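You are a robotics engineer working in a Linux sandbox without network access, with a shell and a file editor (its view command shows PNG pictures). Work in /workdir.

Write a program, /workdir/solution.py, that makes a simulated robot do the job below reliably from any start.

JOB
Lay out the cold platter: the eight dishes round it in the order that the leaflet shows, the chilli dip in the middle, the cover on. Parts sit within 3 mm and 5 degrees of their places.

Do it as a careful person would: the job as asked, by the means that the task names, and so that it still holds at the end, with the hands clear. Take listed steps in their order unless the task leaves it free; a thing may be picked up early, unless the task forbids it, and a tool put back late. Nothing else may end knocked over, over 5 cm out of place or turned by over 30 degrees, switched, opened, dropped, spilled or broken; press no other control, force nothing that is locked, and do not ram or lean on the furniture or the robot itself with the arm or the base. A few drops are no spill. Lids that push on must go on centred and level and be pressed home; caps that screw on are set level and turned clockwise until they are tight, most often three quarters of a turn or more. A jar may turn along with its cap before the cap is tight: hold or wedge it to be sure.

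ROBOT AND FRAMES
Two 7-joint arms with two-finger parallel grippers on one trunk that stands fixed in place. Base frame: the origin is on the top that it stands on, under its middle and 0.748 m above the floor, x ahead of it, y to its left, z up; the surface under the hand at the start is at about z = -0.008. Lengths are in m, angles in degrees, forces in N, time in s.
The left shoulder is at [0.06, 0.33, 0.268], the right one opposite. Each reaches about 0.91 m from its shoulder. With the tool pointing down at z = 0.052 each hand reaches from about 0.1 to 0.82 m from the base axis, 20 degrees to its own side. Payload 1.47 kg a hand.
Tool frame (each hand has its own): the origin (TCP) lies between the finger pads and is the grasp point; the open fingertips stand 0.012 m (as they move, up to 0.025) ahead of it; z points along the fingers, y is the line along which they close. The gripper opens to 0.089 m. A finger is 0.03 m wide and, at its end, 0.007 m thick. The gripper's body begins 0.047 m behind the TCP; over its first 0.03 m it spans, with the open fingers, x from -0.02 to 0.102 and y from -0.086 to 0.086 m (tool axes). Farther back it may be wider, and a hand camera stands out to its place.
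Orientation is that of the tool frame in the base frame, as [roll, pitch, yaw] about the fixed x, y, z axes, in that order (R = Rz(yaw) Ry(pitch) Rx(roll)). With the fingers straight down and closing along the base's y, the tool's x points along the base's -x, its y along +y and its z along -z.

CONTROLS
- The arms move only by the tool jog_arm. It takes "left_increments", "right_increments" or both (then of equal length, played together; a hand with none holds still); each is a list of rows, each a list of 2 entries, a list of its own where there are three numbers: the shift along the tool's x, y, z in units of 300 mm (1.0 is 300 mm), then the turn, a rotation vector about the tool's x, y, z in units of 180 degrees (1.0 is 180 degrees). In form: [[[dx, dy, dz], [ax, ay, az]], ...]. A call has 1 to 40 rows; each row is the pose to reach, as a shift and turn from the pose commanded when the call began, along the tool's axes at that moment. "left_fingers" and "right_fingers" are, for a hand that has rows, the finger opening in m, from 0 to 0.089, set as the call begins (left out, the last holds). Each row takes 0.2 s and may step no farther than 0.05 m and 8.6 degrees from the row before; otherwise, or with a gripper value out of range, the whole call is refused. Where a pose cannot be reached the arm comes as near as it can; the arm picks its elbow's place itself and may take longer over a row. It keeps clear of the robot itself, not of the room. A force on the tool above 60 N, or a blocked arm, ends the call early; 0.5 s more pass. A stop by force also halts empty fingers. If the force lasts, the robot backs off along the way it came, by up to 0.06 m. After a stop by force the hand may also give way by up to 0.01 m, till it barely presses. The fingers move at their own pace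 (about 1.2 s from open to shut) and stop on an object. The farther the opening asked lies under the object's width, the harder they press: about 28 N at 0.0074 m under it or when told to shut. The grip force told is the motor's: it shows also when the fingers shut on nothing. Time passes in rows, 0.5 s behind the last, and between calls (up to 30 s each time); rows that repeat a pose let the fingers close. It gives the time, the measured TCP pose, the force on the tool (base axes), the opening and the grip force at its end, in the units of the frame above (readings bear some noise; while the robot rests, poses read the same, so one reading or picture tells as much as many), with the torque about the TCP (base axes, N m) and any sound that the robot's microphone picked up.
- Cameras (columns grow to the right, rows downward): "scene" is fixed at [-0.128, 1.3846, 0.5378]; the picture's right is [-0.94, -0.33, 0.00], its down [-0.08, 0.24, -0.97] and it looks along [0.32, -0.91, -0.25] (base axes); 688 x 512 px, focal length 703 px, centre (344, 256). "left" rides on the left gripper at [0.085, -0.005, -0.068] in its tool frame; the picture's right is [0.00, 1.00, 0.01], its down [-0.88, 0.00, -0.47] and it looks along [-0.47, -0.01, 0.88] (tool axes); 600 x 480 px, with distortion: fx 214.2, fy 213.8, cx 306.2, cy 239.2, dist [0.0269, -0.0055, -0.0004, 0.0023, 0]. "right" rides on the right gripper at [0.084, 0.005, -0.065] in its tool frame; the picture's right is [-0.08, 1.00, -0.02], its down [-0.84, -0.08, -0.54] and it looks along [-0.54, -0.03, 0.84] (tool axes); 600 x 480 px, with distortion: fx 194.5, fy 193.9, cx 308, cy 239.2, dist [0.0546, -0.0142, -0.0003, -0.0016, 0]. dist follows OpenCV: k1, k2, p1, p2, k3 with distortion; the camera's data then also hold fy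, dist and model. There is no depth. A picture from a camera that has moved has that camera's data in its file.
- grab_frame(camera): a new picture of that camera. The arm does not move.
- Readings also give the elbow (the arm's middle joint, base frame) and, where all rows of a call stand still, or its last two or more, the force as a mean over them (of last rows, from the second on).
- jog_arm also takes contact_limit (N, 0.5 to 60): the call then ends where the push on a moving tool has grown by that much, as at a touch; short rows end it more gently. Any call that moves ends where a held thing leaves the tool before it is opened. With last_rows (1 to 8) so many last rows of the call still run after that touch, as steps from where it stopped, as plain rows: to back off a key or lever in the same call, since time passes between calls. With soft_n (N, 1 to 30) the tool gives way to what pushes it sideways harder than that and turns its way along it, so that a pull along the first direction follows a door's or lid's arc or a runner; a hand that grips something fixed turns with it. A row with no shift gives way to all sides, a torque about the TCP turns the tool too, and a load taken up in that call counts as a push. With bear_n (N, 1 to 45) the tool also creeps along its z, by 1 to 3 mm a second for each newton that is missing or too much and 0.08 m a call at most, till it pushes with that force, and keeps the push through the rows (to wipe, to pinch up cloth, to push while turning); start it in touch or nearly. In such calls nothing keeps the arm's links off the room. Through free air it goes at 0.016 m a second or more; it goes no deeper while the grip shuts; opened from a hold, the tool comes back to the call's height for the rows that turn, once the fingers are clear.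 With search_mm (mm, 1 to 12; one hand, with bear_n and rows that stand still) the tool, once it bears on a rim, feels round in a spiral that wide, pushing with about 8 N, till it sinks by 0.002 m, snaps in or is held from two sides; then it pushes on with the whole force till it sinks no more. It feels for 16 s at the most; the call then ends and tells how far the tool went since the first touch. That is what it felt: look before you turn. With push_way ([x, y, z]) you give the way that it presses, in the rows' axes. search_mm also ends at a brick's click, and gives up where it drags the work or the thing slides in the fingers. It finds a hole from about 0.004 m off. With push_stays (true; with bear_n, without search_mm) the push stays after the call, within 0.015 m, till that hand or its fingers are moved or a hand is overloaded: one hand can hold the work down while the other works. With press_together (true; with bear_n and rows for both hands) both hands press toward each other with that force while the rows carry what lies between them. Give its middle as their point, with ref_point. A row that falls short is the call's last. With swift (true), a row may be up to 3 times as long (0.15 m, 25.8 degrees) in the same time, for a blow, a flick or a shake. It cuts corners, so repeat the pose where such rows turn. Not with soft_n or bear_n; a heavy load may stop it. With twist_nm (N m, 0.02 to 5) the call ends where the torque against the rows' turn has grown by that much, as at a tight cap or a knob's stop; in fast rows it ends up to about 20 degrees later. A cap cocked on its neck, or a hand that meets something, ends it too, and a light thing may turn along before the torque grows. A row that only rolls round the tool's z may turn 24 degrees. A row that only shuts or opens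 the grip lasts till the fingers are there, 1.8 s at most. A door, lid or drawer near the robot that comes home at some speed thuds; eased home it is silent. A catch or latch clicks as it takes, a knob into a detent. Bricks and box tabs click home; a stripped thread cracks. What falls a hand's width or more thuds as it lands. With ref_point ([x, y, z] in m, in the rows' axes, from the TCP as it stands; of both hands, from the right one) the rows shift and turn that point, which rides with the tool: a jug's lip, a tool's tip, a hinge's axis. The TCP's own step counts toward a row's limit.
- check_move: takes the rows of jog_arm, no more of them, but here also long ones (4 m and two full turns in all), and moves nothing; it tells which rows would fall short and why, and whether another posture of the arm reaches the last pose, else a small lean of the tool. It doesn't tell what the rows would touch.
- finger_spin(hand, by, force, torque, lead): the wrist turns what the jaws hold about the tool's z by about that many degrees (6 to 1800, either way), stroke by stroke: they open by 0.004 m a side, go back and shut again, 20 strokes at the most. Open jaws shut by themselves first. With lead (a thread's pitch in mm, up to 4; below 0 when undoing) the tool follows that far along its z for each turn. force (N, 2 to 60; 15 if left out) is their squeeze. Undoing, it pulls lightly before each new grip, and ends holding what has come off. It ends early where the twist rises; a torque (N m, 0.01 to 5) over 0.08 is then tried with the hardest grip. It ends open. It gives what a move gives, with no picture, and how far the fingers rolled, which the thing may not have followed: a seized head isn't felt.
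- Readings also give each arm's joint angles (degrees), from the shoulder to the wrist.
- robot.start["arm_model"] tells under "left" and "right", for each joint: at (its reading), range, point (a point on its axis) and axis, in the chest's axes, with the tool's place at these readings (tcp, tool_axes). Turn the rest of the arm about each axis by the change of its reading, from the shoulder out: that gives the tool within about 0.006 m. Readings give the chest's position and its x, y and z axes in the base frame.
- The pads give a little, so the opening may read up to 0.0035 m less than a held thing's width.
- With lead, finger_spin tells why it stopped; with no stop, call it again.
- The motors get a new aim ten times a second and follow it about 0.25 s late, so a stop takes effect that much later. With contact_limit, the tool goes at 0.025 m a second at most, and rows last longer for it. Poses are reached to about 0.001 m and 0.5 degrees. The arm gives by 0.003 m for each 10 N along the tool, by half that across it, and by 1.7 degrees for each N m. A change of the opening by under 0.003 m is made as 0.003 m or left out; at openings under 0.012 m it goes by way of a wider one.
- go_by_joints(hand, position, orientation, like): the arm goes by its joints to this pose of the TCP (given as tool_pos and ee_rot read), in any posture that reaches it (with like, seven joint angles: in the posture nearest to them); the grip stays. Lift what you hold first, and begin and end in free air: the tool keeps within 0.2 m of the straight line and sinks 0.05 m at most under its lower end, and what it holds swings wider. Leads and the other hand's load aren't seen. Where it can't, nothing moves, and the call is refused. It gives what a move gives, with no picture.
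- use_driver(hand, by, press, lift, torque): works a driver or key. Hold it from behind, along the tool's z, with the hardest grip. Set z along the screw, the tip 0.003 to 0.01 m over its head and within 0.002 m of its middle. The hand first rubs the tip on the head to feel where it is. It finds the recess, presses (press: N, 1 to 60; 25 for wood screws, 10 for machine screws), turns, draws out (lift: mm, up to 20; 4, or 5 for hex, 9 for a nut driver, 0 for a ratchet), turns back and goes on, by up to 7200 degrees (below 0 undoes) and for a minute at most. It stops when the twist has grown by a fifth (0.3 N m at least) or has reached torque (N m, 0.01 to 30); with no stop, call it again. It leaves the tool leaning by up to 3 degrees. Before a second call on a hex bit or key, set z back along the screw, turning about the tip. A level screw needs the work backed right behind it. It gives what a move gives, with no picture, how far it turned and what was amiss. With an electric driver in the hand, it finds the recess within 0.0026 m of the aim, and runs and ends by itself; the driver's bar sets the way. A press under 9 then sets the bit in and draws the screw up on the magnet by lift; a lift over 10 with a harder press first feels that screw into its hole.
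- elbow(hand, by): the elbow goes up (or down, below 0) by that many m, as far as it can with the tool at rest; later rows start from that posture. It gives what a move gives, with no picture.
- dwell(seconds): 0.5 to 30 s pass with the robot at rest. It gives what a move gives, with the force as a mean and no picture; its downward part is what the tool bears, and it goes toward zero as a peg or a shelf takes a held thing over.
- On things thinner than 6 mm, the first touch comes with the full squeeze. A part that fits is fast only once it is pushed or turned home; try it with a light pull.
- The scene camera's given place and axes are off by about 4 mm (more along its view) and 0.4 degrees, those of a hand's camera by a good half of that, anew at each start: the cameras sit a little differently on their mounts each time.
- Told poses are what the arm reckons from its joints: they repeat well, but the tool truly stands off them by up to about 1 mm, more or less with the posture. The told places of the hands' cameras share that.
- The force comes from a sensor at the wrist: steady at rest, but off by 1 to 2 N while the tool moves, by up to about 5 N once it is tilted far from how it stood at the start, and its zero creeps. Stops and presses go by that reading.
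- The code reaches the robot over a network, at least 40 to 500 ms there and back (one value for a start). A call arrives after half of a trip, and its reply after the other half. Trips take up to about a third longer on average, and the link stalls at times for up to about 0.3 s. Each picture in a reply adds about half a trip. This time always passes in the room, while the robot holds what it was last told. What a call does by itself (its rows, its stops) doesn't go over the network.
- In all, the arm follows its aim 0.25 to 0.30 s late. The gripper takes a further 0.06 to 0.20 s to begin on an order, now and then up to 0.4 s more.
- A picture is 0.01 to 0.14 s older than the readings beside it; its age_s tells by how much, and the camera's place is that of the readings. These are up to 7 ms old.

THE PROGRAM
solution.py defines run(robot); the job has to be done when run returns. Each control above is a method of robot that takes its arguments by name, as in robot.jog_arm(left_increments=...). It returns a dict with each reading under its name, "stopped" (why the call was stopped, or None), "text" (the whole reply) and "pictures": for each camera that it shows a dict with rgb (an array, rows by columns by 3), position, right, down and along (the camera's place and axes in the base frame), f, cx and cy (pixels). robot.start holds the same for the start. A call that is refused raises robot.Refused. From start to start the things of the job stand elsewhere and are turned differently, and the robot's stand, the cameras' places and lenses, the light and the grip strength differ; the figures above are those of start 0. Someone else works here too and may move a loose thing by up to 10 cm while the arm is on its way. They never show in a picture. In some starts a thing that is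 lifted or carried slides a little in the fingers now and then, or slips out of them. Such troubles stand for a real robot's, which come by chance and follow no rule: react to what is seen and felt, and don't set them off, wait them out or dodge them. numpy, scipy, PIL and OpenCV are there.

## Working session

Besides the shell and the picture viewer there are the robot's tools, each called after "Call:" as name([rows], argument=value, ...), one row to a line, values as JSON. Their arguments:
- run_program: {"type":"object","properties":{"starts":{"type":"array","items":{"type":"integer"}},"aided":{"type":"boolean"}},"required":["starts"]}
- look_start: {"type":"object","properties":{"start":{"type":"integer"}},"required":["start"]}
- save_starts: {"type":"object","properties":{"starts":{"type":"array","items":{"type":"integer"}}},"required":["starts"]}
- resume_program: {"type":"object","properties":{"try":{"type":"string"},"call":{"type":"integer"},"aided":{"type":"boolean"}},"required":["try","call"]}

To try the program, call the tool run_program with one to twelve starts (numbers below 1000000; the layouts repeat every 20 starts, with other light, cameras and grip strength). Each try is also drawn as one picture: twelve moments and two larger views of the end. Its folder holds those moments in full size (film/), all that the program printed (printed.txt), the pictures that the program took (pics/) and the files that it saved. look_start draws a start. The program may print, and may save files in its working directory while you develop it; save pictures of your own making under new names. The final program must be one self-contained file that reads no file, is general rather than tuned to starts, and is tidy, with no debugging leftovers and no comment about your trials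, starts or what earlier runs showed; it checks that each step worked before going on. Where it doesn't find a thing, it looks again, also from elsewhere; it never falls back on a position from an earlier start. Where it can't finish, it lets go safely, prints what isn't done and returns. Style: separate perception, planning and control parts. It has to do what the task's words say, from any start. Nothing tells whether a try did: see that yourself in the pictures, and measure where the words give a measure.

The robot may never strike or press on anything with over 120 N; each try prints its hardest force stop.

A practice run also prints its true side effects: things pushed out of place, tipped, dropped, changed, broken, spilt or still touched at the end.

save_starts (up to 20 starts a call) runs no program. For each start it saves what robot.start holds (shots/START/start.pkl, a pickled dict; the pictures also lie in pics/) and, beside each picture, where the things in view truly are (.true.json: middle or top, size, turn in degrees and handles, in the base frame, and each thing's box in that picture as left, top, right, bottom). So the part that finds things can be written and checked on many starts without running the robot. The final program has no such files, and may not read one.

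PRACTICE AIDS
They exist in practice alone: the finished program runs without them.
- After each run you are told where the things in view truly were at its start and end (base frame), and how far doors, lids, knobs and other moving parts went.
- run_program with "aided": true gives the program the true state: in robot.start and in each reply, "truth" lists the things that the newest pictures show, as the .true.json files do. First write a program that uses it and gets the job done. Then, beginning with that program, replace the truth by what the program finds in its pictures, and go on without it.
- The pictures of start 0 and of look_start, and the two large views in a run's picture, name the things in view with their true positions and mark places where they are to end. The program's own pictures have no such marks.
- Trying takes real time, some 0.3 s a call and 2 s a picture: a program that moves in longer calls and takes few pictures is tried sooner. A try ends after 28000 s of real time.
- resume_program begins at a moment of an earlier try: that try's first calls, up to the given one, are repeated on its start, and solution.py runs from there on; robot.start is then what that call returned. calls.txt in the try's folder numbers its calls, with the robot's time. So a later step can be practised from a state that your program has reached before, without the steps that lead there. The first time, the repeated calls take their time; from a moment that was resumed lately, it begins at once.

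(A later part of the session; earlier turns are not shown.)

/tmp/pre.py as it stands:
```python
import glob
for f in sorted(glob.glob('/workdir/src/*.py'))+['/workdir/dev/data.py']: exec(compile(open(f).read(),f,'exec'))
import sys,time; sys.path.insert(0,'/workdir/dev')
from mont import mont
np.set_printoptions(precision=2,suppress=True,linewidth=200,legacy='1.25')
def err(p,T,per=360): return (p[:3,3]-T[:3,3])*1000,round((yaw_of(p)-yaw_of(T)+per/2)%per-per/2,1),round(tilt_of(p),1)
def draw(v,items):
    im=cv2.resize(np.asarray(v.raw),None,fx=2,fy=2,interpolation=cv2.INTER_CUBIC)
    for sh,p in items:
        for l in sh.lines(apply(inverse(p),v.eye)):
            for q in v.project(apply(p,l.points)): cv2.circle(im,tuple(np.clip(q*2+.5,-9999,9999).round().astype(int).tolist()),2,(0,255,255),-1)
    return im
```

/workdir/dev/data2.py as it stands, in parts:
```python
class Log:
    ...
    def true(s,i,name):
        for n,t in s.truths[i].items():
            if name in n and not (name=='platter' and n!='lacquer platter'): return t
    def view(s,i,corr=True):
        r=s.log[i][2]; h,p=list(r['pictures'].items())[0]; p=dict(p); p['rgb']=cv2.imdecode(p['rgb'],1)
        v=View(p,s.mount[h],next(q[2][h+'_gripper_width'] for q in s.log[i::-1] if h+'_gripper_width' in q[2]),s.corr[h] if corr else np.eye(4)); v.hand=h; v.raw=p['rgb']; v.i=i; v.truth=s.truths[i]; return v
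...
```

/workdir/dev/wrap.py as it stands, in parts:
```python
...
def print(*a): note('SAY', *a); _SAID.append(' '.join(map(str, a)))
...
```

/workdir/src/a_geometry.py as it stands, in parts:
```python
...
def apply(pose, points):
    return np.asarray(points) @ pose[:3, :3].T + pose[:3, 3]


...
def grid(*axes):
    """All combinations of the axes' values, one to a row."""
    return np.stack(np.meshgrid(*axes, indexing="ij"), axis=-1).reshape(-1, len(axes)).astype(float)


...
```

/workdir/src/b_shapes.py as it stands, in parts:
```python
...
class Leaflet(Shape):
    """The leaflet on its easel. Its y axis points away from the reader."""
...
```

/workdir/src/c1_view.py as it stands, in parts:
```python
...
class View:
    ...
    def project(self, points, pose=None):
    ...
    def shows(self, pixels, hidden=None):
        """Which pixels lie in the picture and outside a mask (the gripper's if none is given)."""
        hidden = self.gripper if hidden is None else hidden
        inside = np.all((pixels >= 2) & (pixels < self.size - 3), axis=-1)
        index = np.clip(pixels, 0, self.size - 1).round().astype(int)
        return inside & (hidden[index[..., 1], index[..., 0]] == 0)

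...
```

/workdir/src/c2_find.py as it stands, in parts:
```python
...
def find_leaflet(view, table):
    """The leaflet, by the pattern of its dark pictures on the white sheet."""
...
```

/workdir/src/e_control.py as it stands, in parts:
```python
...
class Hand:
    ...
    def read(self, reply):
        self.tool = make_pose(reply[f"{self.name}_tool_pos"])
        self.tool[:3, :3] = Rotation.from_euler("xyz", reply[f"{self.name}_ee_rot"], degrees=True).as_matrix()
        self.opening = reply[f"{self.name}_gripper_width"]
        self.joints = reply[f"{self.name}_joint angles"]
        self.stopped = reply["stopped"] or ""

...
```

```bash
cd /workdir && cat src/f_job.py; cat dev/build.sh
```

```text
# =============================================================================
# The job
# =============================================================================

AREAS = np.array([(0.33, -0.15, 0), (0.33, -0.45, 0), (0.33, 0.2, 0), (0.33, 0.45, 0), (0.5, -0.2, 0), (0.5, 0.2, 0)])
STAND_OFF = make_pose((0, 0, -0.05))    # of the tool, before it closes in on a piece
HIGH = 0.34     # of a hand that clears the leaflet
TRIES = 12      # for each piece


class Job:
    def __init__(self, robot):
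        self.scene = Scene()
        self.pilot = Pilot(robot, self.scene)
        self.overviews = []

    @property
    def hand(self):
        return self.pilot.hand

    # ----- Getting to know the table -----

    def start_overviews(self):
        for hand in self.pilot.hands.values():
            hand.go(at_height(hand.tool, max(HIGH, hand.tool[2, 3])), opening=WIDEST_OPENING)
            self.overviews.append((hand, hand.look()))

    def search_table(self, name, find):
        """Try find on each view from high up, first on those at hand and then on new ones, till it succeeds."""
        def views():
            for hand, view in self.overviews[::-1]:
                view.correct(hand.correction)
                yield view
            for twist, area in itertools.product((110, -110), AREAS):
                arm = self.pilot.arm_for(area)
                self.overviews.append((self.pilot.hands[arm.name], self.pilot.look_from(
                    arm, area + UP * (HIGH + 0.05), arm.bearing(area) + twist)))
                yield self.overviews[-1][1]

        if not any(find(view, self.scene.on_table(view.tool[:3, 3])) for view in views()):
            raise Setback(f"the {name} can't be found")

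    def spot_leaflet(self, view, _):
        fit = find_leaflet(view, self.scene.table)
        if fit.score > LEAFLET_FIT:
            self.scene.leaflet.pose = fit.pose
        return fit.score > LEAFLET_FIT

    def spot_platter(self, view, below):
        fit = find_bare_platter(view, below, 0.34)
        if fit.score > CLEAR_FIT:
            self.scene.platter.pose = fit.pose
        return fit.score > CLEAR_FIT

    def watch_platter(self, arm):
        """Views of the bare platter from all round, with its fit in each; None if it went out of sight."""
        views, fits = [], []
        for twist, height, aside in ((-120, 0.15, 0), (-60, 0.24, 0.07), (-60, 0.24, -0.07), (0, 0.15, 0),
                                     (120, 0.24, 0), (120, 0.15, 0)):
            centre = self.scene.on_table(self.scene.platter.middle())
            yaw = arm.bearing(centre) + twist
            views.append(self.pilot.look_from(arm, apply(level_pose(centre, yaw), (0.27 * height, aside, height)), yaw))
            fits.append(find_bare_platter(views[-1], centre, 0.13))
            if fits[-1].score < CLEAR_FIT:
                return None
            self.scene.platter.pose = fits[-1].pose
        return views, fits

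    def calibrate_camera(self, hand, **known):
        """Find a camera's true place, and the platter's. Gives the views with their fits, and the platter's scale."""
        for _ in range(4):
            watched = self.watch_platter(hand.arm)
            if not watched:
                self.overviews.clear()
                self.search_table("platter", self.spot_platter)
                continue
            correction, pose, scale, misfit = calibrate(*watched, **known)
            if misfit < 2.0:
                hand.correction, self.scene.platter.pose, self.scene.table = correction, pose, pose[2, 3]
                return watched, scale
        raise Setback(f"the {hand.name} camera's views of the platter don't agree")

    def touch_platter(self, opening, height):
        """Lower the fingertips on the platter's middle, onto a part of about that height. Tell whether they touched."""
        scene = self.scene

        def above(arm, gap):
            tips = scene.on_table(scene.platter.middle(), height + gap)
            return pointing_down(tips + UP * tip_reach(opening), arm.bearing(tips) + 90)

        arm = min(self.pilot.arms, key=lambda arm: arm.strain(above(arm, 0)) + (arm != self.hand.arm))
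        self.pilot.take(arm, above(arm, 0))
        return (self.pilot.travel(above(arm, 0.05), opening) and scene.track_platter([self.hand.look()])
                and self.hand.go(above(arm, 0.035)) and self.hand.feel_to(above(arm, -0.025), 0.002))

    def feel_table(self):
        """The table's height, from a light touch on the platter's hub."""
        scene, platter = self.scene, self.scene.platter
        for _ in range(4):
            touched = self.touch_platter(platter.shape.hub_span, platter.shape.hub_height)
            before = platter.pose
            table = self.hand.tool[2, 3] - tip_reach(self.hand.opening) - platter.shape.hub_height
            self.hand.go(shifted(self.hand.tool, 0.05 * UP))
            if scene.track_platter([self.hand.look()]) and touched and level_distance(before, platter.pose) < 0.005:
                return table
        raise Setback("the platter's height can't be felt")

    def read_leaflet(self, overview, below):
        """Look closely at the leaflet, till two views of it agree on the order of the dishes."""
        scene, leaflet, orders = self.scene, self.scene.leaflet, []
        if not self.spot_leaflet(overview, below):
            return False
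        for height, turn in ((0.26, 40), (0.2, 40), (0.23, 60), (0.3, 50), (0.26, -40)):
            front = yaw_of(leaflet.pose) - 90
            eye = leaflet.middle() + height * (UP + 0.7 * heading(front))
            view = self.pilot.look_from(self.pilot.arm_for(eye), eye, front + turn)
            if self.spot_leaflet(view, below):
                scene.order = read_order(view, leaflet)
                if scene.order and scene.order in orders:
                    return True
                orders.append(scene.order)
        return False

    def take_stock(self, overview, below):
        """Look closely at dishes that an overview shows, till all eight are known."""
        scene = self.scene
        centre = scene.take_stock([overview], below)
        for height in (0.26, 0.22):
            if centre is None:
                break
            scene.dishes = []
            views = self.pilot.look_round(centre, height)
            centre = scene.take_stock(views, centre)
            if scene.dishes:
                scene.find_single(scene.pot, views, centre)
                return True
        return False

    def get_to_know(self):
        scene, hands = self.scene, self.pilot.hands
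        self.start_overviews()
        self.search_table("leaflet", self.spot_leaflet)
        self.search_table("platter", self.spot_platter)
        watched, scale = self.calibrate_camera(hands["right"])
        scene.set_scale(scale)
        scene.table = self.feel_table()
        hands["right"].correction = calibrate(*watched, table=scene.table, scale=scale)[0]
        self.search_table("order on the leaflet", self.read_leaflet)
        print("Clockwise on the leaflet:", ", ".join(scene.order))
        self.search_table("cover", lambda view, below: scene.find_single(scene.cover, [view], below))
        self.calibrate_camera(hands["left"], table=scene.table, scale=scale)
        self.search_table("set of dishes", self.take_stock)
        if scene.pot.pose is None:
            self.search_table("dip", lambda view, below: scene.find_single(scene.pot, [view], below))
        for piece in scene.pieces():
            piece.home = piece.middle()
        assign_pockets(scene, self.pilot.arms)

    # ----- Moving one piece -----

    def bring_platter_in_reach(self):
        """Where the hands can't reach an empty pocket, slide the platter a little, by the hollow in its middle."""
        scene, floor = self.scene, self.scene.platter.shape.centre_seat[2, 3]
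        for _ in range(3):
            if platter_shift(scene, self.pilot.arms) is None:
                return
            touched, hand = self.touch_platter(0.02, floor), self.hand
            in_hollow = touched and hand.tool[2, 3] - tip_reach(hand.opening) < scene.table + floor + 0.003
            shift = platter_shift(scene, self.pilot.arms)
            if in_hollow and shift is not None:
                start = shifted(hand.tool, 0.002 * UP)
                hand.go(start)
                hand.feel_to(shifted(start, shift + 0.003 * unit(shift)), force=SLIDING_FORCE)
            hand.go(shifted(hand.tool, 0.05 * UP), 0.012)
            self.review()

    def feasible(self, moves):
        """The best of the moves that an arm can really follow, with that arm ready for it; or None."""
        scene = self.scene
        for move in sorted(moves, key=lambda move: move.cost + 0.5 * (move.arm != self.hand.arm))[:10]:
            start = move.piece.pose @ move.grip.tool
            end = (scene.platter.pose if move.seats else np.eye(4)) @ move.end @ move.grip.tool
            self.pilot.take(move.arm, start)
            there = empty_route(move.arm, scene, self.hand.tool, self.hand.twist(), start @ STAND_OFF)
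            onward = route(move.arm, scene, start, move.arm.twist(start), end, end[2, 3] + 0.045)
            if self.hand.can_follow(there + [start] + onward + [end]):
                return move
        return None

    def choose_move(self, piece):
        """A move to the piece's seat; or else one that stands it, or what is in its way, on a free spot."""
        scene, arms, intruders = self.scene, self.pilot.arms, self.scene.intruders(piece)
        if piece is scene.next_piece() and not intruders:
            move = self.feasible(seating_moves(scene, arms, piece, piece.seat, seating_grips(scene, piece)))
            if move:
                return move
        for other in intruders or [piece] + scene.neighbours(piece):
            spots = spots_near(scene, other)
            spots = scene.free_spots(other, self.pilot.look_round(spots.mean(axis=0), HIGH), spots)
            move = self.feasible(aside_moves(scene, arms, other, spots))
            if move:
                return move
        raise Setback("no hand can get at it")

    def pick(self, piece, grip):
        """Look at a piece from just above, grip it, and give its pose in the tool frame."""
        scene, hand, width = self.scene, self.hand, grip.hold.width
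        if not self.pilot.travel(piece.pose @ grip.tool @ STAND_OFF, WIDEST_OPENING):
            raise Setback("the arm didn't get to it")
        view = hand.look()
        if not scene.track(piece, [view], 0.008, 5):
            raise Setback("it isn't where it was")
        for other in scene.neighbours(piece):
            scene.track(other, [view])
        grip = best_grip(scene, piece, grip.hold, grip.pitch, obstacles_near(scene, piece))
        if not grip:
            piece.least_room += 0.001
            raise Setback("there is no room for the fingers")
        tool = piece.pose @ grip.tool @ make_pose((0, (grip.slack[0] - grip.slack[1]) / 2, 0))
        opening = width + grip.slack.sum()
        hand.set_fingers(opening)
        hand.go(tool @ make_pose((0, 0, -0.05 if grip.pitch else -0.03)))
        hand.feel_to(tool, 0.004)
        if not hand.is_at(tool):
            hand.withdraw(opening)
            piece.least_room += 0.001
            raise Setback("the fingers met something")
        hand.set_fingers(width - 0.012)
        if not -0.005 < hand.opening - width < 0.003:
            hand.withdraw(opening)
            raise Setback("the fingers didn't close on it properly")
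        return inverse(grip.tool)

    def line_up(self, piece, held, seat):
        """Bring a held piece to above its seat. Gives how it is held then, and the tool's pose that seats it."""
        scene, hand = self.scene, self.hand
        for _ in range(5):
            end = scene.platter.pose @ seat @ inverse(held)
            if not self.pilot.carry(piece, held, end):
                break
            view = hand.look()
            fit = fit_held(view, piece.shape, view.tool @ held)
            if fit.score > 0.35:
                held = inverse(view.tool) @ fit.pose
            blockers = [] if piece is scene.cover else [apply(view.tool @ held, piece.shape.body)]
            if not scene.track_platter([view], blockers):
                raise Setback("the platter isn't where it was")
            exact = scene.platter.pose @ seat @ inverse(held)
            if level_distance(exact, end) < 0.004:
                hand.go(at_height(exact, hand.tool[2, 3]))
                return held, exact
        raise Setback("it can't be lined up with its seat")

    def sink(self, end):
        """Lower a held piece, and tell how far above the end it came to stand; infinitely far if it met nothing."""
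        hand, aim = self.hand, end
        for _ in range(3):
            if not hand.feel_to(at_height(aim, end[2, 3] - 0.006)):
                return np.inf
            # At a touch the hand gives way, so a piece that has only brushed its pocket's wall sinks on from there.
            aim = hand.tool
            if aim[2, 3] < end[2, 3] + 0.0015:
                break
        return aim[2, 3] - end[2, 3]

    def seat(self, piece, held, seat):
        """Lower a held piece into its seat; where it is held up early or meets nothing, line it up anew."""
        for _ in range(3):
            held, end = self.line_up(piece, held, seat)
            if self.sink(end) < 0.0045:
                return
        raise Setback("it doesn't sink into its seat")

    def set_down(self, piece, held, end):
        if not (self.pilot.carry(piece, held, end) and self.hand.feel_to(shifted(end, -0.008 * UP))):
            raise Setback("it can't be set down there")

    def put_back(self, piece, held, origin):
        """Take a held piece back toward where it was, and lower it till it stands."""
        self.pilot.carry(piece, held, origin)
        gap = apply(self.hand.tool @ held, piece.shape.body)[:, 2].min() - self.scene.table
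        self.hand.feel_to(shifted(self.hand.tool, -(gap + 0.008) * UP))

    def make(self, move):
        """Carry a move out. Whatever happens, the hand ends empty and clear."""
        piece, hand = move.piece, self.hand
        piece.seated = False
        held = self.pick(piece, move.grip)
        origin = hand.tool
        try:
            if move.seats:
                self.seat(piece, held, move.end)
            else:
                self.set_down(piece, held, move.end @ inverse(held))
        except Setback as setback:
            if not isinstance(setback, Slip):
                self.put_back(piece, held, origin)
            raise
        finally:
            piece.pose = hand.tool @ held
            hand.withdraw(move.grip.hold.width + 0.008)
        if move.seats:
            piece.pose = self.scene.platter.pose @ move.end
            views = [hand.look()]
            piece.seated = self.scene.track_platter(views) and self.scene.confirm(piece, views)

    # ----- Checking -----

    def search_round(self, thing, find):
        """Try find on views from three sides: of where a thing should be, then of the rest of the work area."""
        scene = self.scene
        tray = np.mean([dish.home for dish in scene.dishes], axis=0)
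        steep, *slanting = (0.07, 0), (0.13, 0.08), (0.13, -0.08)
        places = [(thing.middle(), offset) for offset in [steep] + slanting]
        places += [(centre, offset) for offset in slanting for centre in np.linspace(tray, scene.cover.home, 5)]
        if not any(find(self.pilot.look_round(centre, offset=offset), centre) for centre, offset in places):
            raise Setback(f"the {thing.name} can't be found")

    def find_again(self, piece):
        self.search_round(piece, lambda views, centre: self.scene.find_again(piece, views, centre))

    def review(self):
        """Look the whole platter over, and find whatever has left its seat."""
        scene, doubtful = self.scene, []

        def inspect(views, _):
            found = scene.track_platter(views)
            if found:
                doubtful.extend(piece for piece in scene.pieces() if piece.seated and not scene.confirm(piece, views))
            return found

        self.search_round(scene.platter, inspect)
        for piece in doubtful:
            self.find_again(piece)

    def attempt(self, piece):
        """Move a piece, or one that is in its way, and look at the outcome. Tell whether the piece itself went."""
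        moved, went = piece, False
        try:
            self.bring_platter_in_reach()
            move = self.choose_move(piece)
            moved = move.piece
            self.make(move)
            went = moved is piece
        except Setback as setback:
            print(f"The {moved.name}: {setback}; looking again.")
        if not moved.seated:
            self.find_again(moved)
        if not moved.seated or moved in (self.scene.dishes[-1], self.scene.pot):
            self.review()
        return went or piece.seated

    def lay_out(self):
        tries = {piece: iter(range(TRIES)) for piece in self.scene.pieces()}
        while piece := self.scene.next_piece():
            if not any(self.attempt(piece) for _ in tries[piece]):
                raise Setback(f"the {piece.name} won't go into its place")


def run(robot):
    job = Job(robot)
    try:
        job.get_to_know()
        job.lay_out()
        print("The platter is laid out and covered.")
    except Setback as setback:
        left = [piece.name for piece in job.scene.pieces() if not piece.seated]
        print(f"Stopped: {setback}. Not in place: {', '.join(left if job.scene.dishes else ['the dishes'] + left)}.")
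    with contextlib.suppress(Setback):
        job.pilot.park()
#!/bin/bash
# build.sh [extra dev files...]
cd /workdir; python3 - src/*.py "$@" <<'P'
import sys
open('solution.py','w').write('\n\n\n'.join(open(f).read().strip('\n') for f in sys.argv[1:])+'\n')
P
python3 -B -c "import solution" && wc -l solution.py
```

```bash
cd /workdir && cat dev/wrap.py dev/drops.py dev/pre.py dev/tr.sh; ls runs | tail -12
```

```text
# ---------------- development harness (not part of the final program) ----------------
import pickle, time, traceback, sys, builtins
np.set_printoptions(precision=3, suppress=True, linewidth=200, legacy='1.25')
_LOG = []
_real_print = print
def note(*a): _LOG.append(f'[{_R.clock:6.1f} #{_R.n}] ' + ' '.join(str(x) for x in a))
_SAID = []
def print(*a): note('SAY', *a); _SAID.append(' '.join(map(str, a)))
class _Rec:
    def __init__(s, robot):
        s.robot = robot; s.Refused = robot.Refused; s.log = [('start', {}, robot.start)]; s.T = {}; s.clock = 0; s.n = 0
        s.start = s.strip(robot.start); s.T0 = dict(s.T); s.hook = None
    def strip(s, r):
        for t in r.get('truth') or []: s.T[t['name']] = t
        s.clock = r.get('clock', s.clock)
        return {k: v for k, v in r.items() if k != 'truth'}
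    def __getattr__(s, name):
        def call(**kw):
            s.n += 1
            try: r = getattr(s.robot, name)(**kw)
            except s.Refused as e:
                s.log.append((name, kw, {'refused': str(e)})); note('REFUSED', name, e); raise
            s.log.append((name, kw, r)); o = s.strip(r)
            t = r['text']
            for key in ('fall short', 'out of reach', 'sound', 'microphone', 'blocked'):
                if key in t: note(name, t[max(0, t.index(key) - 20):][:260].replace('\n', ' '))
            if r.get('stopped') and 'as was asked' not in r['stopped']: note('STOP', r['stopped'][:150])
            if name == 'go_by_joints': note('swing', kw['hand'], np.round(r[kw['hand'] + '_joint angles']))
            return o
        return call
def _true(name):
    for n, t in _R.T.items():
        if name in n and not (name == 'platter' and n != 'lacquer platter'): return t
def _show(x):
    if isinstance(x, Fit): return f'Fit({x.score:.2f},{x.good_views()},{_show(x.pose)})'
    if isinstance(x, Thing):
        t = _true(x.name)
        return f'{x.name}:{_show(x.pose)}' + (f" true{t['centre']} {t['yaw']} t{t['tilt']}" if t else '')
    if isinstance(x, Move): return f'Move({x.piece.name},{x.arm.name},seats={x.seats},cost={x.cost:.1f},{_show(x.grip)})'
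    if isinstance(x, Grip): return f'Grip({yaw_of(x.hold.frame):.0f},p{x.pitch},{x.slack * 1000},{x.cost:.1f})'
    if isinstance(x, np.ndarray) and x.shape == (4, 4): return f'<{(x[:3, 3] * 1000).round(1)} y{yaw_of(x if x[2, 2] > -.5 else x @ DOWN):.1f} t{tilt_of(x):.1f}>'
    if isinstance(x, (list, tuple)): return '[' + ', '.join(_show(y) for y in x[:10]) + ']'
    if isinstance(x, (View, Shape, Scene, Job, Hand, Pilot)): return type(x).__name__[0]
    if isinstance(x, float): return f'{x:.4f}'
    return str(x)
def _trace(owner, name, args=True):
    f = owner[name] if isinstance(owner, dict) else getattr(owner, name)
    def g(*a, **k):
        t = time.process_time(); r = f(*a, **k)
        note(name, _show([x for x in a if isinstance(x, Thing)]), '->', _show(r) if args else '', f'{time.process_time() - t:.1f}s')
        return r
    if isinstance(owner, dict): owner[name] = g
    else: setattr(owner, name, g)
for _n in ('find_leaflet', 'find_bare_platter', 'calibrate', 'find_standing', 'find_tipped', 'fit_held', 'read_order', 'assign_pockets', 'platter_shift'): _trace(globals(), _n)
for _n in ('feel_table', 'choose_move', 'pick', 'line_up', 'seat'): _trace(Job, _n)
for _n in ('find_again',): _trace(Scene, _n)
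_fp = fit_pose
def fit_pose(*a, **k):
    f = _fp(*a, **k); who = sys._getframe(1)
    if who.f_code.co_name in ('track', 'track_platter') and (f.score < .56 or who.f_locals.get('shift', 0) > .005):
        note(who.f_code.co_name, _show(who.f_locals.get('piece')), '->', _show(f))
    return f
_feel = Hand.feel_to
def _feel2(s, pose, *a, **k):
    r = _feel(s, pose, *a, **k); note('feel', r, ((s.tool - pose)[:3, 3] * 1000).round(1), np.round(s.joints)); return r
Hand.feel_to = _feel2
_in = Scene.in_seat
def _in2(s, p):
    r = _in(s, p)
    if r != p.seated or (not r and level_distance(p.pose, s.platter.pose) < .1): note('in_seat', p.name, r, _show(inverse(s.platter.pose @ p.seat) @ p.pose))
    return r
Scene.in_seat = _in2
_nf = name_foods
def name_foods(c):
    g = colour_gaps(c, FOODS.values(), .35); r, k = linear_sum_assignment(g); alt = []
    for i in r:
        h = g.copy(); h[i, k[i]] = 99; alt.append(h[linear_sum_assignment(h)].sum())
    note('name_foods mean %.3f margin %.3f' % (g[r, k].mean(), min(alt) - g[r, k].sum()), k, np.round(np.array(c,float), 2).tolist()); return _nf(c)
def _verdict():
    P = _true('platter')
    if not P: return 'unaided'
    S = P['size'][0]; c = np.array(P['centre']); worst = [0, 0, 0]; slots = []
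    for k, n in enumerate(list(FOODS) + ['chilli', 'cover']):
        t = _true(n); d = np.array(t['centre']) - c; a = P['yaw'] + 45 * round((azimuth(d) - P['yaw']) / 45)
        e = np.hypot(*(d - (k < 8) * .321 * S * heading(a))[:2]) * 1000
        worst = np.maximum(worst, [e, max(t['tilt'], abs(wrap(t['yaw'] + 90 - a)) * (k < 8)), abs(t['foot_top_z'][0] - P['foot_top_z'][0] - .0373 * S) * 1000])
        if k < 8: slots.append(round(a + 45 * k) % 360)
    return ('OK' if worst[0] < 3 and worst[1] < 5 and worst[2] < 2.5 and len(set(slots)) == 1 else 'FAIL') + f' {worst.round(1)}'
_run = run
def run(robot):
    global _R
    _R = _Rec(robot); t = time.process_time()
    try: _run(_R)
    except Exception:
        note(traceback.format_exc()); _real_print(traceback.format_exc()[-600:])
    v = f'{_verdict()} clock {_R.clock:.0f} calls {_R.n} cpu {time.process_time() - t:.0f}'
    note('VERDICT', v); _real_print(v, '|'.join(s.replace('; looking again.', '').replace('The ', '')[:90] for s in _SAID if not s.startswith('Clockwise'))[-500:])
    open('trace.txt', 'w').write('\n'.join(_LOG) + '\n')
    for _, _, r in _R.log:
        for p in (r.get('pictures') or {}).values(): p['rgb'] = cv2.imencode('.png', np.asarray(p['rgb'], np.uint8))[1]
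    pickle.dump(_R.log, open('log.pkl', 'wb'))

# ---- test of the recovery: the harness lets go of pieces on their way ----
_carry = Pilot.carry; _dropped = set(); _rng = np.random.default_rng()
def _carry2(s, piece, held, end):
    h = s.hand
    if piece.name in _dropped or level_distance(h.tool, end) < .1: return _carry(s, piece, held, end)
    _dropped.add(piece.name)
    if _rng.random() > (.4 if piece in s.scene.dishes else 1): return _carry(s, piece, held, end)
    load = apply(held, piece.shape.body); height = carry_height(h.arm, s.scene, piece, h.tool, end, load)
    h.go(at_height(h.tool, height), .015)
    poses = route(h.arm, s.scene, h.tool, h.twist(), end, height, load)
    h.follow(poses[:_rng.integers(1, len(poses) + 1)])
    h.set_fingers(h.opening + .012); h.follow([h.tool] * 3)
    note('DROP', _show(piece), _true(piece.name)['foot_top_z'])
    raise Slip('drop')
Pilot.carry = _carry2
import glob
for f in sorted(glob.glob('/workdir/src/*.py'))+['/workdir/dev/data.py','/workdir/dev/data2.py']: exec(compile(open(f).read(),f,'exec'))
import sys,time; sys.path.insert(0,'/workdir/dev')
from mont import mont
np.set_printoptions(precision=2,suppress=True,linewidth=200,legacy='1.25')
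def err(p,T,per=360): return (p[:3,3]-T[:3,3])*1000,round((yaw_of(p)-yaw_of(T)+per/2)%per-per/2,1),round(tilt_of(p),1)
def draw(v,items):
    im=cv2.resize(np.asarray(v.raw),None,fx=2,fy=2,interpolation=cv2.INTER_CUBIC)
    for sh,p in items:
        for l in sh.lines(apply(inverse(p),v.eye)):
            for q in v.project(apply(p,l.points)): cv2.circle(im,tuple(np.clip(q*2+.5,-9999,9999).round().astype(int).tolist()),2,(0,255,255),-1)
    return im
#!/bin/bash
# tr.sh start from to [width]
d=$(ls -d /workdir/runs/*_start$1 | tail -1)
grep -vE "find_bare|swing|line_up|\] seat " $d/trace.txt | awk -F'#' -v A=${2:-0} -v B=${3:-9999} '{split($2,a,"]"); if (a[1]+0>=A && a[1]+0<=B) print}' | sed -E 's/^\[ *[0-9.]+ //; s/ +/ /g' | cut -c1-${4:-200}
016_start121
017_start121
017_start127
017_start129
018_start127
019_start121
020_start120
020_start123
020_start125
020_start131
020_start134
020_start137
```

```bash
cd /workdir && dev/build.sh && python3 dev/lint.py; cat dev/data.py dev/data2.py; dev/tr.sh 137 | grep -nE "DROP|find_tipped|SAY" | tail -24 | cut -c1-200
```

```text
1797 solution.py
local unused scan_lines eye
local unused lines eye
undefined refusal 1296
undefined setback 1723
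undefined setback 1795
undefined refusal 1296
undefined setback 1773
import pickle,glob
def things(r): return {x['name']:x for x in r['truth']}
def truth_pose(t): return level_pose([t['centre'][0],t['centre'][1],(t['centre'][2]+sum(t['foot_top_z']))/3-t['size'][2]/2],t['yaw'])
def tool_of(r,h):
    T=make_pose(r[h+'_tool_pos']); T[:3,:3]=Rotation.from_euler('xyz',r[h+'_ee_rot'],degrees=True).as_matrix(); return T
class Run:
    def __init__(s,d):
        s.log=pickle.load(open(d+'/log.pkl','rb')); st=s.log[0][1]; s.name=d.split('_')[-1]
        s.mount={h:inverse(tool_of(st,h))@View.camera_pose(st['pictures'][h]) for h in ('left','right')}
        s.corr={h:np.eye(4) for h in s.mount}
        T=things(st); s.scale=(T['lacquer platter']['size'][0]/.225+T['platter cover']['size'][0]/.2202)/2
        t=T['lacquer platter']; s.table=(t['centre'][2]+sum(t['foot_top_z']))/3-.01*s.scale
        try: s.corr,s.scale,s.table=pickle.load(open(d+'/cal.pkl','rb'))
        except FileNotFoundError: pass
    def views(s,tag,hand=None):
        out=[]
        for t,r in s.log:
            if t==tag:
                h,p=list(r['pictures'].items())[0]
                if hand in (None,h):
                    v=View(p,s.mount[h],r[h+'_gripper_width'],s.corr[h]); v.truth=things(r); v.hand=h; v.raw=p['rgb']; out.append(v)
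        return out
RUNS=sorted(glob.glob('/workdir/runs/005_*'))
class Log:
    def __init__(s,d):
        if isinstance(d,int): d=sorted(glob.glob(f'/workdir/runs/*_start{d}'))[-1]
        s.dir=d; s.name=d.split('/')[-1]
        s.log=pickle.load(open(d+'/log.pkl','rb')); st=s.log[0][2]
        s.mount={h:inverse(tool_of(st,h))@View.camera_pose(st['pictures'][h]) for h in ('left','right')}
        s.corr={h:np.eye(4) for h in s.mount}
        s.truths=[]; T={}
        for n,k,r in s.log:
            T=dict(T); T.update({t['name']:t for t in r.get('truth') or []}); s.truths.append(T)
        s.scale=1; s.table=-.006
        if T:
            s.scale=(T['lacquer platter']['size'][0]/.225+T['platter cover']['size'][0]/.2202)/2
            t=T['lacquer platter']; s.table=(t['centre'][2]+sum(t['foot_top_z']))/3-.01*s.scale
        s.frames=[i for i,(n,k,r) in enumerate(s.log) if n=='grab_frame']
        try: s.corr,s.scale,s.table=pickle.load(open(d+'/cal.pkl','rb'))
        except FileNotFoundError: pass
    def true(s,i,name):
        for n,t in s.truths[i].items():
            if name in n and not (name=='platter' and n!='lacquer platter'): return t
    def view(s,i,corr=True):
        r=s.log[i][2]; h,p=list(r['pictures'].items())[0]; p=dict(p); p['rgb']=cv2.imdecode(p['rgb'],1)
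        v=View(p,s.mount[h],next(q[2][h+'_gripper_width'] for q in s.log[i::-1] if h+'_gripper_width' in q[2]),s.corr[h] if corr else np.eye(4)); v.hand=h; v.raw=p['rgb']; v.i=i; v.truth=s.truths[i]; return v
    def brief(s,a,b):
        for i in range(a,b):
            n,k,r=s.log[i]
            h=k.get('hand') or k.get('camera') or ('left' if 'left_increments' in k else 'right')
            if 'refused' in r: print(i,n,'refused',r['refused']); continue
            if h+'_tool_pos' not in r: print(i,n,r['text'][:150]); continue
            print(i,n,h,len(k.get(h+'_increments',[])),r[h+'_tool_pos'],r[h+'_ee_rot'],r[h+'_gripper_width'],r[h+'_wrist_force'],np.round(r[h+'_joint angles']),(r['stopped'] or '')[:80])
13:#30] SAY Clockwise on the leaflet: roast pork, cucumber, tofu, carrot, black fungus, pickled radish, peanut, red cabbage
91:#204] DROP red cabbage:<[298.6 153.7 -1.5] y-134.2 t0.3> true[0.278, -0.087, 0.038] 145.0 t38 [0.0, 0.077]
92:#206] SAY The red cabbage: drop; looking again.
95:#212] find_tipped [] -> Fit(0.76,3,<[273.7 -78.6 26.3] y139.5 t38.2>) 2.2s
115:#254] DROP chilli dip:<[383.8 235.8 -0.1] y0.0 t0.4> true[0.352, 0.126, 0.022] -99.0 t170 [-0.001, 0.045]
116:#256] SAY The chilli dip: drop; looking again.
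120:#262] find_tipped [] -> Fit(0.15,0,<[322.3 -27.5 17.4] y5.3 t37.5>) 1.3s
125:#268] find_tipped [] -> Fit(0.19,0,<[360.7 -64.5 31.2] y5.4 t53.8>) 1.2s
130:#274] find_tipped [] -> Fit(0.18,0,<[305.5 -42.9 34.3] y4.1 t53.1>) 1.3s
135:#283] find_tipped [] -> Fit(0.11,0,<[364.9 128.8 15.4] y-0.9 t21.9>) 1.1s
140:#289] find_tipped [] -> Fit(0.16,0,<[336. -39.8 26.4] y0.5 t47.5>) 1.2s
145:#295] find_tipped [] -> Fit(0.26,0,<[332.3 -62.1 33.9] y6.8 t80.5>) 1.2s
150:#304] find_tipped [] -> Fit(0.07,0,<[ 251.1 -358.5 17.8] y4.2 t49.5>) 1.1s
155:#312] find_tipped [] -> Fit(0.05,0,<[ 266.1 -468.3 29. ] y-6.5 t96.2>) 1.2s
160:#321] find_tipped [] -> Fit(0.00,0,<[285.3 160. 27. ] y0.0 t72.0>) 1.1s
165:#329] find_tipped [] -> Fit(0.25,0,<[339.3 -65.8 15.2] y-16.0 t87.1>) 1.2s
170:#335] find_tipped [] -> Fit(0.25,0,<[306. -30.2 17. ] y-1.3 t91.0>) 1.4s
175:#344] find_tipped [] -> Fit(0.16,0,<[ 319.7 -101.6 3.1] y1.7 t15.9>) 1.2s
180:#350] find_tipped [] -> Fit(0.07,0,<[ 214.1 -381.4 26.8] y5.8 t93.0>) 1.2s
182:#350] SAY Stopped: the chilli dip can't be found. Not in place: chilli dip, cover.
```

Call:
run_program(starts=[200,203])

```text
start 200: the program ran to its end; ended at 453 s after 235 calls; force stops 0; side effects: none; picture: runs/021_start200/film.png
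truly, at the start (base frame, m): lacquer platter middle [0.315, -0.247, 0.002], turned -90.0 degrees; roast pork dish middle [0.362, 0.14, 0.011], turned 78.0 degrees; cucumber dish middle [0.274, 0.059, 0.011], turned 33.0 degrees; tofu dish middle [0.463, 0.108, 0.011], turned 166.0 degrees; carrot dish middle [0.291, 0.152, 0.011], turned 140.0 degrees; black fungus dish middle [0.251, -0.033, 0.011], turned -106.0 degrees; pickled radish dish middle [0.433, 0.027, 0.011], turned -174.0 degrees; peanut dish middle [0.34, -0.055, 0.011], turned -146.0 degrees; red cabbage dish middle [0.419, -0.08, 0.011], turned 75.0 degrees; chilli dip pot middle [0.343, 0.062, 0.014], turned -61.0 degrees; platter cover middle [0.243, -0.542, 0.029], turned -153.0 degrees; cold platter leaflet middle [0.52, -0.56, 0.124], turned -99.0 degrees; brown tray middle [0.357, 0.042, -0.002], turned -100.0 degrees; jug middle [0.905, -0.472, 0.165], turned -87.0 degrees
truly, at the end (base frame, m): lacquer platter middle [0.316, -0.247, 0.002], turned -89.0 degrees; roast pork dish middle [0.316, -0.172, 0.015], turned 0.0 degrees; cucumber dish middle [0.369, -0.194, 0.015], turned -44.0 degrees; tofu dish middle [0.391, -0.246, 0.015], turned -89.0 degrees; carrot dish middle [0.37, -0.298, 0.015], turned -134.0 degrees; black fungus dish middle [0.318, -0.321, 0.015], turned -179.0 degrees; pickled radish dish middle [0.265, -0.301, 0.015], turned 136.0 degrees; peanut dish middle [0.243, -0.248, 0.015], turned 91.0 degrees; red cabbage dish middle [0.264, -0.195, 0.015], turned 46.0 degrees; chilli dip pot middle [0.316, -0.247, 0.018], turned -121.0 degrees; platter cover middle [0.317, -0.247, 0.037], turned -107.0 degrees; cold platter leaflet middle [0.52, -0.56, 0.124], turned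 -99.0 degrees
Clockwise on the leaflet: roast pork, cucumber, tofu, carrot, black fungus, pickled radish, peanut, red cabbage
The platter is laid out and covered.

start 203: the program ran to its end; ended at 423 s after 256 calls; force stops 0; side effects: none; picture: runs/021_start203/film.png
truly, at the start (base frame, m): lacquer platter middle [0.271, -0.062, 0.004], turned -91.0 degrees; roast pork dish middle [0.224, 0.14, 0.013], turned -156.0 degrees; cucumber dish middle [0.393, 0.141, 0.013], turned 95.0 degrees; tofu dish middle [0.395, 0.321, 0.013], turned 172.0 degrees; carrot dish middle [0.223, 0.315, 0.013], turned 32.0 degrees; black fungus dish middle [0.24, 0.221, 0.013], turned 82.0 degrees; pickled radish dish middle [0.393, 0.224, 0.013], turned -47.0 degrees; peanut dish middle [0.311, 0.138, 0.013], turned 93.0 degrees; red cabbage dish middle [0.3, 0.321, 0.013], turned 117.0 degrees; chilli dip pot middle [0.323, 0.246, 0.016], turned -118.0 degrees; platter cover middle [0.291, -0.34, 0.031], turned -95.0 degrees; brown tray middle [0.314, 0.234, 0.001], turned -88.0 degrees; jug middle [0.825, -0.158, 0.167], turned -134.0 degrees; cold platter leaflet middle [0.579, -0.36, 0.127], turned -88.0 degrees
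truly, at the end (base frame, m): lacquer platter middle [0.271, -0.062, 0.004], turned -91.0 degrees; roast pork dish middle [0.219, -0.112, 0.017], turned 134.0 degrees; cucumber dish middle [0.2, -0.061, 0.017], turned 89.0 degrees; tofu dish middle [0.221, -0.01, 0.017], turned 44.0 degrees; carrot dish middle [0.274, 0.01, 0.017], turned -1.0 degrees; black fungus dish middle [0.323, -0.013, 0.017], turned -46.0 degrees; pickled radish dish middle [0.344, -0.065, 0.017], turned -91.0 degrees; peanut dish middle [0.321, -0.114, 0.017], turned -136.0 degrees; red cabbage dish middle [0.27, -0.134, 0.017], turned 178.0 degrees; chilli dip pot middle [0.272, -0.061, 0.02], turned -150.0 degrees; platter cover middle [0.271, -0.063, 0.039], turned -51.0 degrees
Clockwise on the leaflet: roast pork, cucumber, tofu, carrot, black fungus, pickled radish, peanut, red cabbage
The platter is laid out and covered.
```

View /workdir/runs/021_start200/film.png

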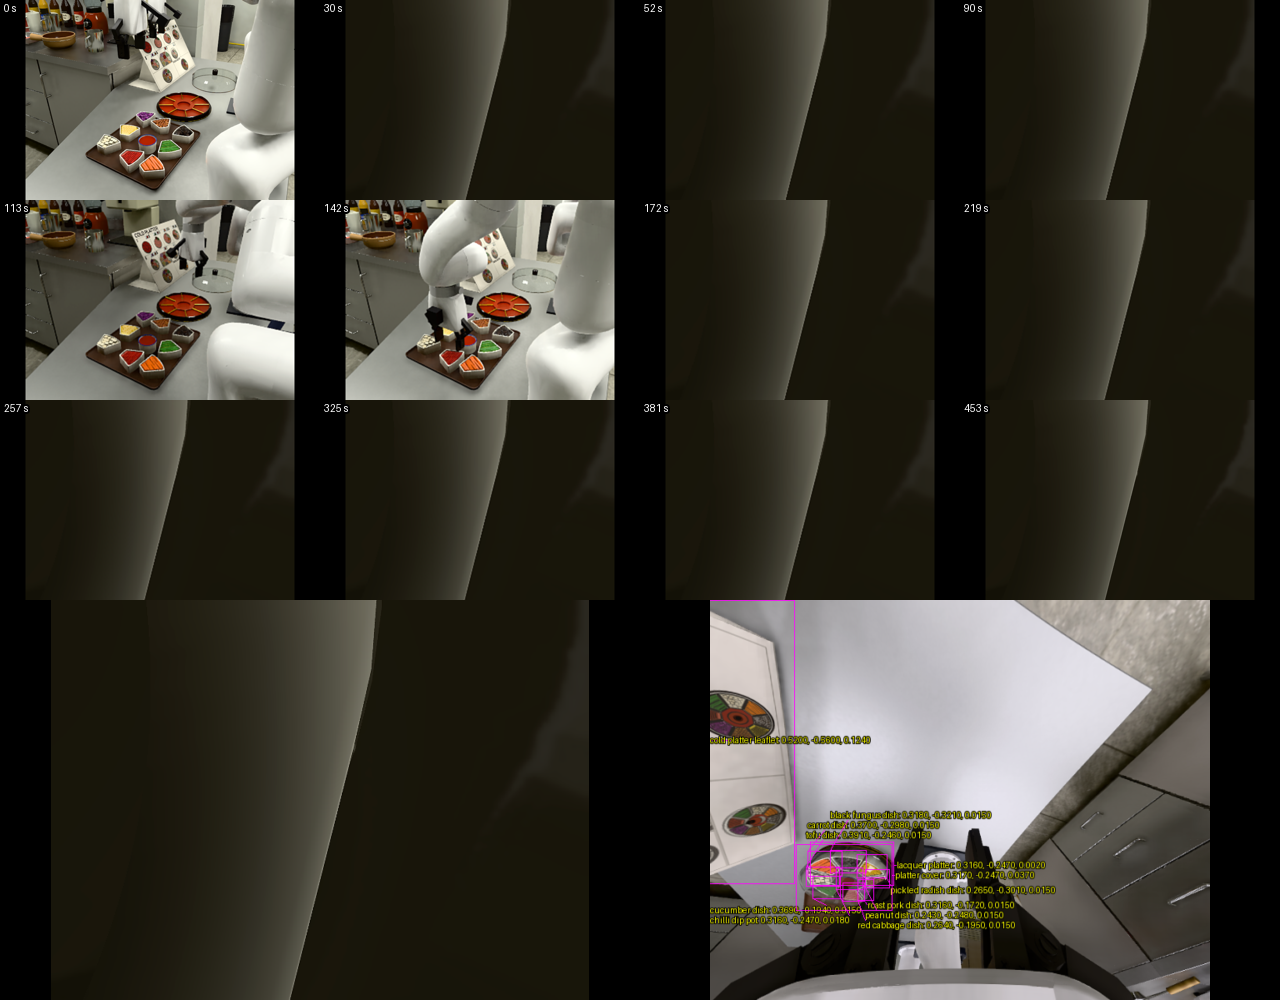

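```bash
cd /workdir && cat dev/mont.py; cat > /tmp/a.py <<'E'
exec(open('/workdir/dev/pre.py').read())
ims=[]
for st,nm in ((137,'chilli'),(125,'chilli')):
    L=Log(st)
    t=L.true(len(L.log)-1,nm); print(st,t)
    c=np.array(t['centre']); n=0
    for i in L.frames:
        tt=L.true(i,nm)
        if tt and np.linalg.norm(np.array(tt['centre'])-c)<.01 and tt['tilt']>60:
            v=L.view(i); p=v.project(c)
            if v.shows(p) and np.linalg.norm(v.eye-c)<.28 and n<4:
                x,y=p.astype(int); im=cv2.copyMakeBorder(v.raw,80,80,80,80,0)[y:y+160,x:x+160]
                ims.append(cv2.resize(im,None,fx=2,fy=2,interpolation=cv2.INTER_CUBIC)); n+=1; print(i)
    while n<4: ims.append(np.zeros((320,320,3),np.uint8)); n+=1
cv2.imwrite('/tmp/m.png',np.vstack([np.hstack(ims[:4]),np.hstack(ims[4:])])[...,::-1])
E
python3 /tmp/a.py
```

```text
import sys
from PIL import Image
def mont(ims,out,cols=4,W=2000):
    ims=[Image.open(i) if isinstance(i,str) else (Image.fromarray(i) if not isinstance(i,Image.Image) else i) for i in ims]
    w=max(i.size[0] for i in ims);h=max(i.size[1] for i in ims)
    n=(len(ims)+cols-1)//cols
    M=Image.new('RGB',(w*cols,h*n))
    for i,m in enumerate(ims): M.paste(m,(i%cols*w,i//cols*h))
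    if W: M=M.resize((W,int(W*h*n/(w*cols))),Image.LANCZOS)
    M.save(out)
if __name__=='__main__':
    mont(sys.argv[4:],sys.argv[1],int(sys.argv[2]),int(sys.argv[3]))
137 {'name': 'chilli dip pot', 'centre': [0.352, 0.126, 0.022], 'size': [0.057, 0.057, 0.036], 'yaw': -99.0, 'tilt': 170, 'foot_top_z': [-0.001, 0.045]}
258
260
262
264
125 {'name': 'chilli dip pot', 'centre': [0.256, 0.106, 0.01], 'size': [0.054, 0.054, 0.034], 'yaw': -167.0, 'tilt': 180, 'foot_top_z': [-0.007, 0.028]}
535
537
539
541
```

View /tmp/m.png

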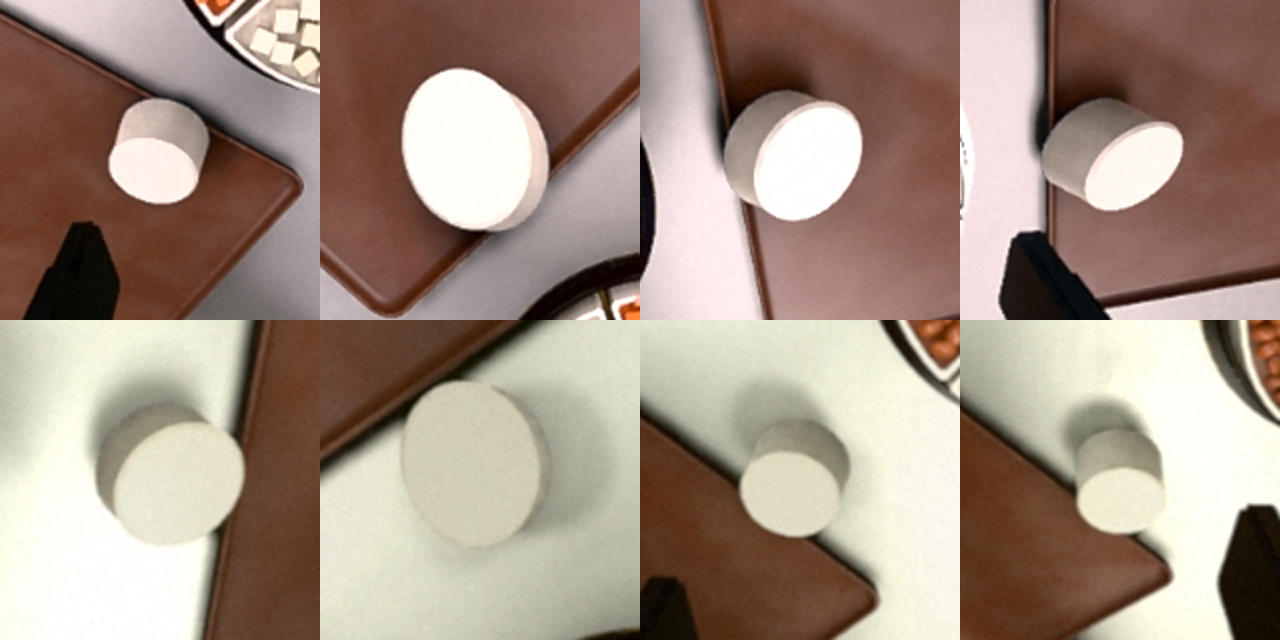

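```bash
cd /workdir && grep -h DROP runs/0{16,17,20}*/trace.txt | sed -E 's/.*DROP ([a-z ]+):.*true(.*)/\1 \2/' | awk '{print}' | sed -E 's/\[[^]]*\] [-0-9.]+ (t[0-9]+).*/\1/' | sort | tr '\n' ';'; echo; grep -l "slipped" runs/*/trace.txt | while read f; do echo $f $(grep -c "SAY.*slipped" $f) $(grep "SAY.*slipped" $f | sed -E 's/.*SAY The ([a-z ]+):.*/\1/' | tr '\n' ','); done; ls runs/*/trace.txt | wc -l
```

```text
black fungus t0;black fungus t12;black fungus t22;black fungus t36;carrot t0;carrot t17;carrot t18;carrot t2;carrot t8;chilli dip t0;chilli dip t0;chilli dip t13;chilli dip t170;chilli dip t180;chilli dip t63;chilli dip t86;cover t0;cover t14;cover t15;cover t2;cucumber t0;cucumber t14;cucumber t16;cucumber t43;peanut t0;peanut t2;peanut t90;pickled radish t36;pickled radish t9;red cabbage t0;red cabbage t0;red cabbage t0;red cabbage t0;red cabbage t180;red cabbage t38;roast pork t90;tofu t0;tofu t0;tofu t0;tofu t1;
runs/008_start7/trace.txt 1 cover,
runs/009_start101/trace.txt 2 roast pork,tofu,
runs/009_start105/trace.txt 1 roast pork,
runs/013_start112/trace.txt 1 cover,
runs/018_start127/trace.txt 1 peanut,
runs/020_start123/trace.txt 1 cover,
46
```

```bash
cd /workdir && for f in runs/008_start7 runs/013_start112 runs/020_start123; do echo == $f; grep -B5 -A2 "SAY The cover: it slipped" $f/trace.txt | cut -c1-220; done; cat > /tmp/a.py <<'E'
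exec(open('/workdir/dev/pre.py').read())
L=Log(120)
import re
n=[int(re.search(r'#(\d+)',l).group(1)) for l in open(L.dir+'/trace.txt') if 'read_order' in l]
print(n)
v=L.view(n[-1]); t=L.true(n[-1],'leaflet')
f=find_leaflet(v,L.table)
pts=grid(np.linspace(.297,0,900),np.linspace(-.21,.21,1270),[0])[:,[1,0,2]].reshape(900,1270,3)
im=cv2.remap(v.raw,v.project(apply(f.pose@Leaflet.SHEET,pts)).astype(np.float32),None,cv2.INTER_CUBIC)
cv2.imwrite('/tmp/m.png',im[...,::-1])
E
python3 /tmp/a.py
```

```text
== runs/008_start7
[ 557.9 #256] swing right [-12. -35.  -0. 145.  -0.  70.   2.]
[ 557.9 #257] choose_move [cover:<[ 287.9 -379.    -5.7] y0.0 t0.6> true[0.287, -0.377, 0.031] -93.0 t0] -> Move(right,False,seats=True,cost=0.0,Grip(-15,p0,[6. 6.],0.0)) 0.1s
[ 567.9 #262] feel False [ 0.4 -0.3  0.4] [-12. -32.   0. 174.   0.  38.   3.]
[ 569.8 #263] pick [cover:<[ 288.2 -377.4   -4.3] y0.0 t0.5> true[0.287, -0.377, 0.031] -93.0 t0] -> <[-0.  -0.  77.1] y-15.0 t180.0> 0.1s
[ 573.4 #265] STOP stopped in row 4 (right hand): the held thing left the tool; the commanded pose is now the measured one
[ 577.1 #267] SAY The cover: it slipped out of the fingers; looking again.
[ 591.6 #273] find_standing [] -> [Fit(0.81,1.00,<[ 298.4 -125.4    2.6] y178.7 t0.2>), Fit(0.74,1.00,<[ 347.9 -106.1    2.5] y-136.8 t0.7>), Fit(0.63,1.00,<[ 249.3 -104.5    3.2] y134.0 t0.8>)] 1.4s
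[ 591.6 #273] find_standing [] -> [Fit(0.66,1.00,<[299.8 -56.7   4.3] y-0.0 t0.6>)] 0.5s
== runs/013_start112
[ 464.5 #256] choose_move [cover:<[ 210.4 -621.8   -8.8] y0.0 t0.0> true[0.209, -0.622, 0.032] -147.0 t0] -> Move(cover,right,seats=True,cost=0.0,Grip(-60,p0,[6. 6.],0.0)) 0.1s
[ 466.4 #258] track cover:<[ 210.4 -621.8   -8.8] y0.0 t0.0> true[0.209, -0.622, 0.032] -147.0 t0 -> Fit(0.67,1,<[ 209.3 -622.2   -6.4] y0.0 t0.5>)
[ 471.7 #261] feel False [ 0.4 -0.3  0.1] [-58. -10.  -5. 156.  -2.  34.  -2.]
[ 473.2 #262] pick [cover:<[ 209.3 -622.2   -6.4] y0.0 t0.5> true[0.21, -0.622, 0.032] -147.0 t0] -> <[-0.  -0.  80.1] y-60.0 t180.0> 0.1s
[ 476.3 #264] STOP stopped in row 6 (right hand): the held thing left the tool; the commanded pose is now the measured one
[ 479.6 #266] SAY The cover: it slipped out of the fingers; looking again.
[ 491.4 #272] find_standing [] -> [Fit(0.88,2,<[ 300.7 -343.6    1.2] y154.3 t0.3>), Fit(0.88,2,<[ 356.4 -347.3    1. ] y-159.9 t0.8>), Fit(0.83,2,<[ 398.8 -309.2    1.5] y-116.0 t0.5>), Fit(0.59,2,<[ 382.9 -323.2   17.1
[ 491.4 #272] find_standing [] -> [Fit(0.61,3,<[ 256.  -518.1   -6.8] y0.0 t0.3>)] 2.0s
== runs/020_start123
[ 833.5 #439] choose_move [cover:<[ 271.1 -102.9   22.2] y0.3 t14.6> true[0.271, -0.113, 0.058] -58.0 t15] -> Move(cover,right,seats=True,cost=0.6,Grip(90,p-15,[6. 6.],0.5)) 0.1s
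[ 839.9 #441] track cover:<[ 271.1 -102.9   22.2] y0.3 t14.6> true[0.271, -0.113, 0.058] -58.0 t15 -> Fit(0.56,1,<[ 271.4 -104.2   21.7] y0.3 t13.9>)
[ 846.8 #444] feel True [-0.   0.4  1.8] [ 57. -20. -12. 160.  -8.  40. -38.]
[ 848.4 #445] pick [cover:<[ 271.4 -104.2   21.7] y0.3 t13.9> true[0.271, -0.113, 0.057] -58.0 t15] -> <[13.9 -0.  74.3] y90.0 t165.0> 0.2s
[ 850.0 #446] STOP stopped in row 4 (right hand): the held thing left the tool; the commanded pose is now the measured one
[ 853.3 #448] SAY The cover: it slipped out of the fingers; looking again.
[ 866.2 #454] find_standing [] -> [Fit(0.78,3,<[ 220.1 -112.1    1.4] y134.3 t0.4>), Fit(0.76,3,<[200.7 -60.6   1.5] y89.1 t0.8>), Fit(0.72,3,<[273.7   9.9   1.5] y-1.1 t0.1>), Fit(0.71,3,<[343.7 -62.9   1.5] y-91.5 t0.5
[ 866.2 #454] find_standing [] -> [Fit(0.63,3,<[272.4 -61.6   2. ] y-0.0 t0.4>)] 0.9s
[30, 32]
```

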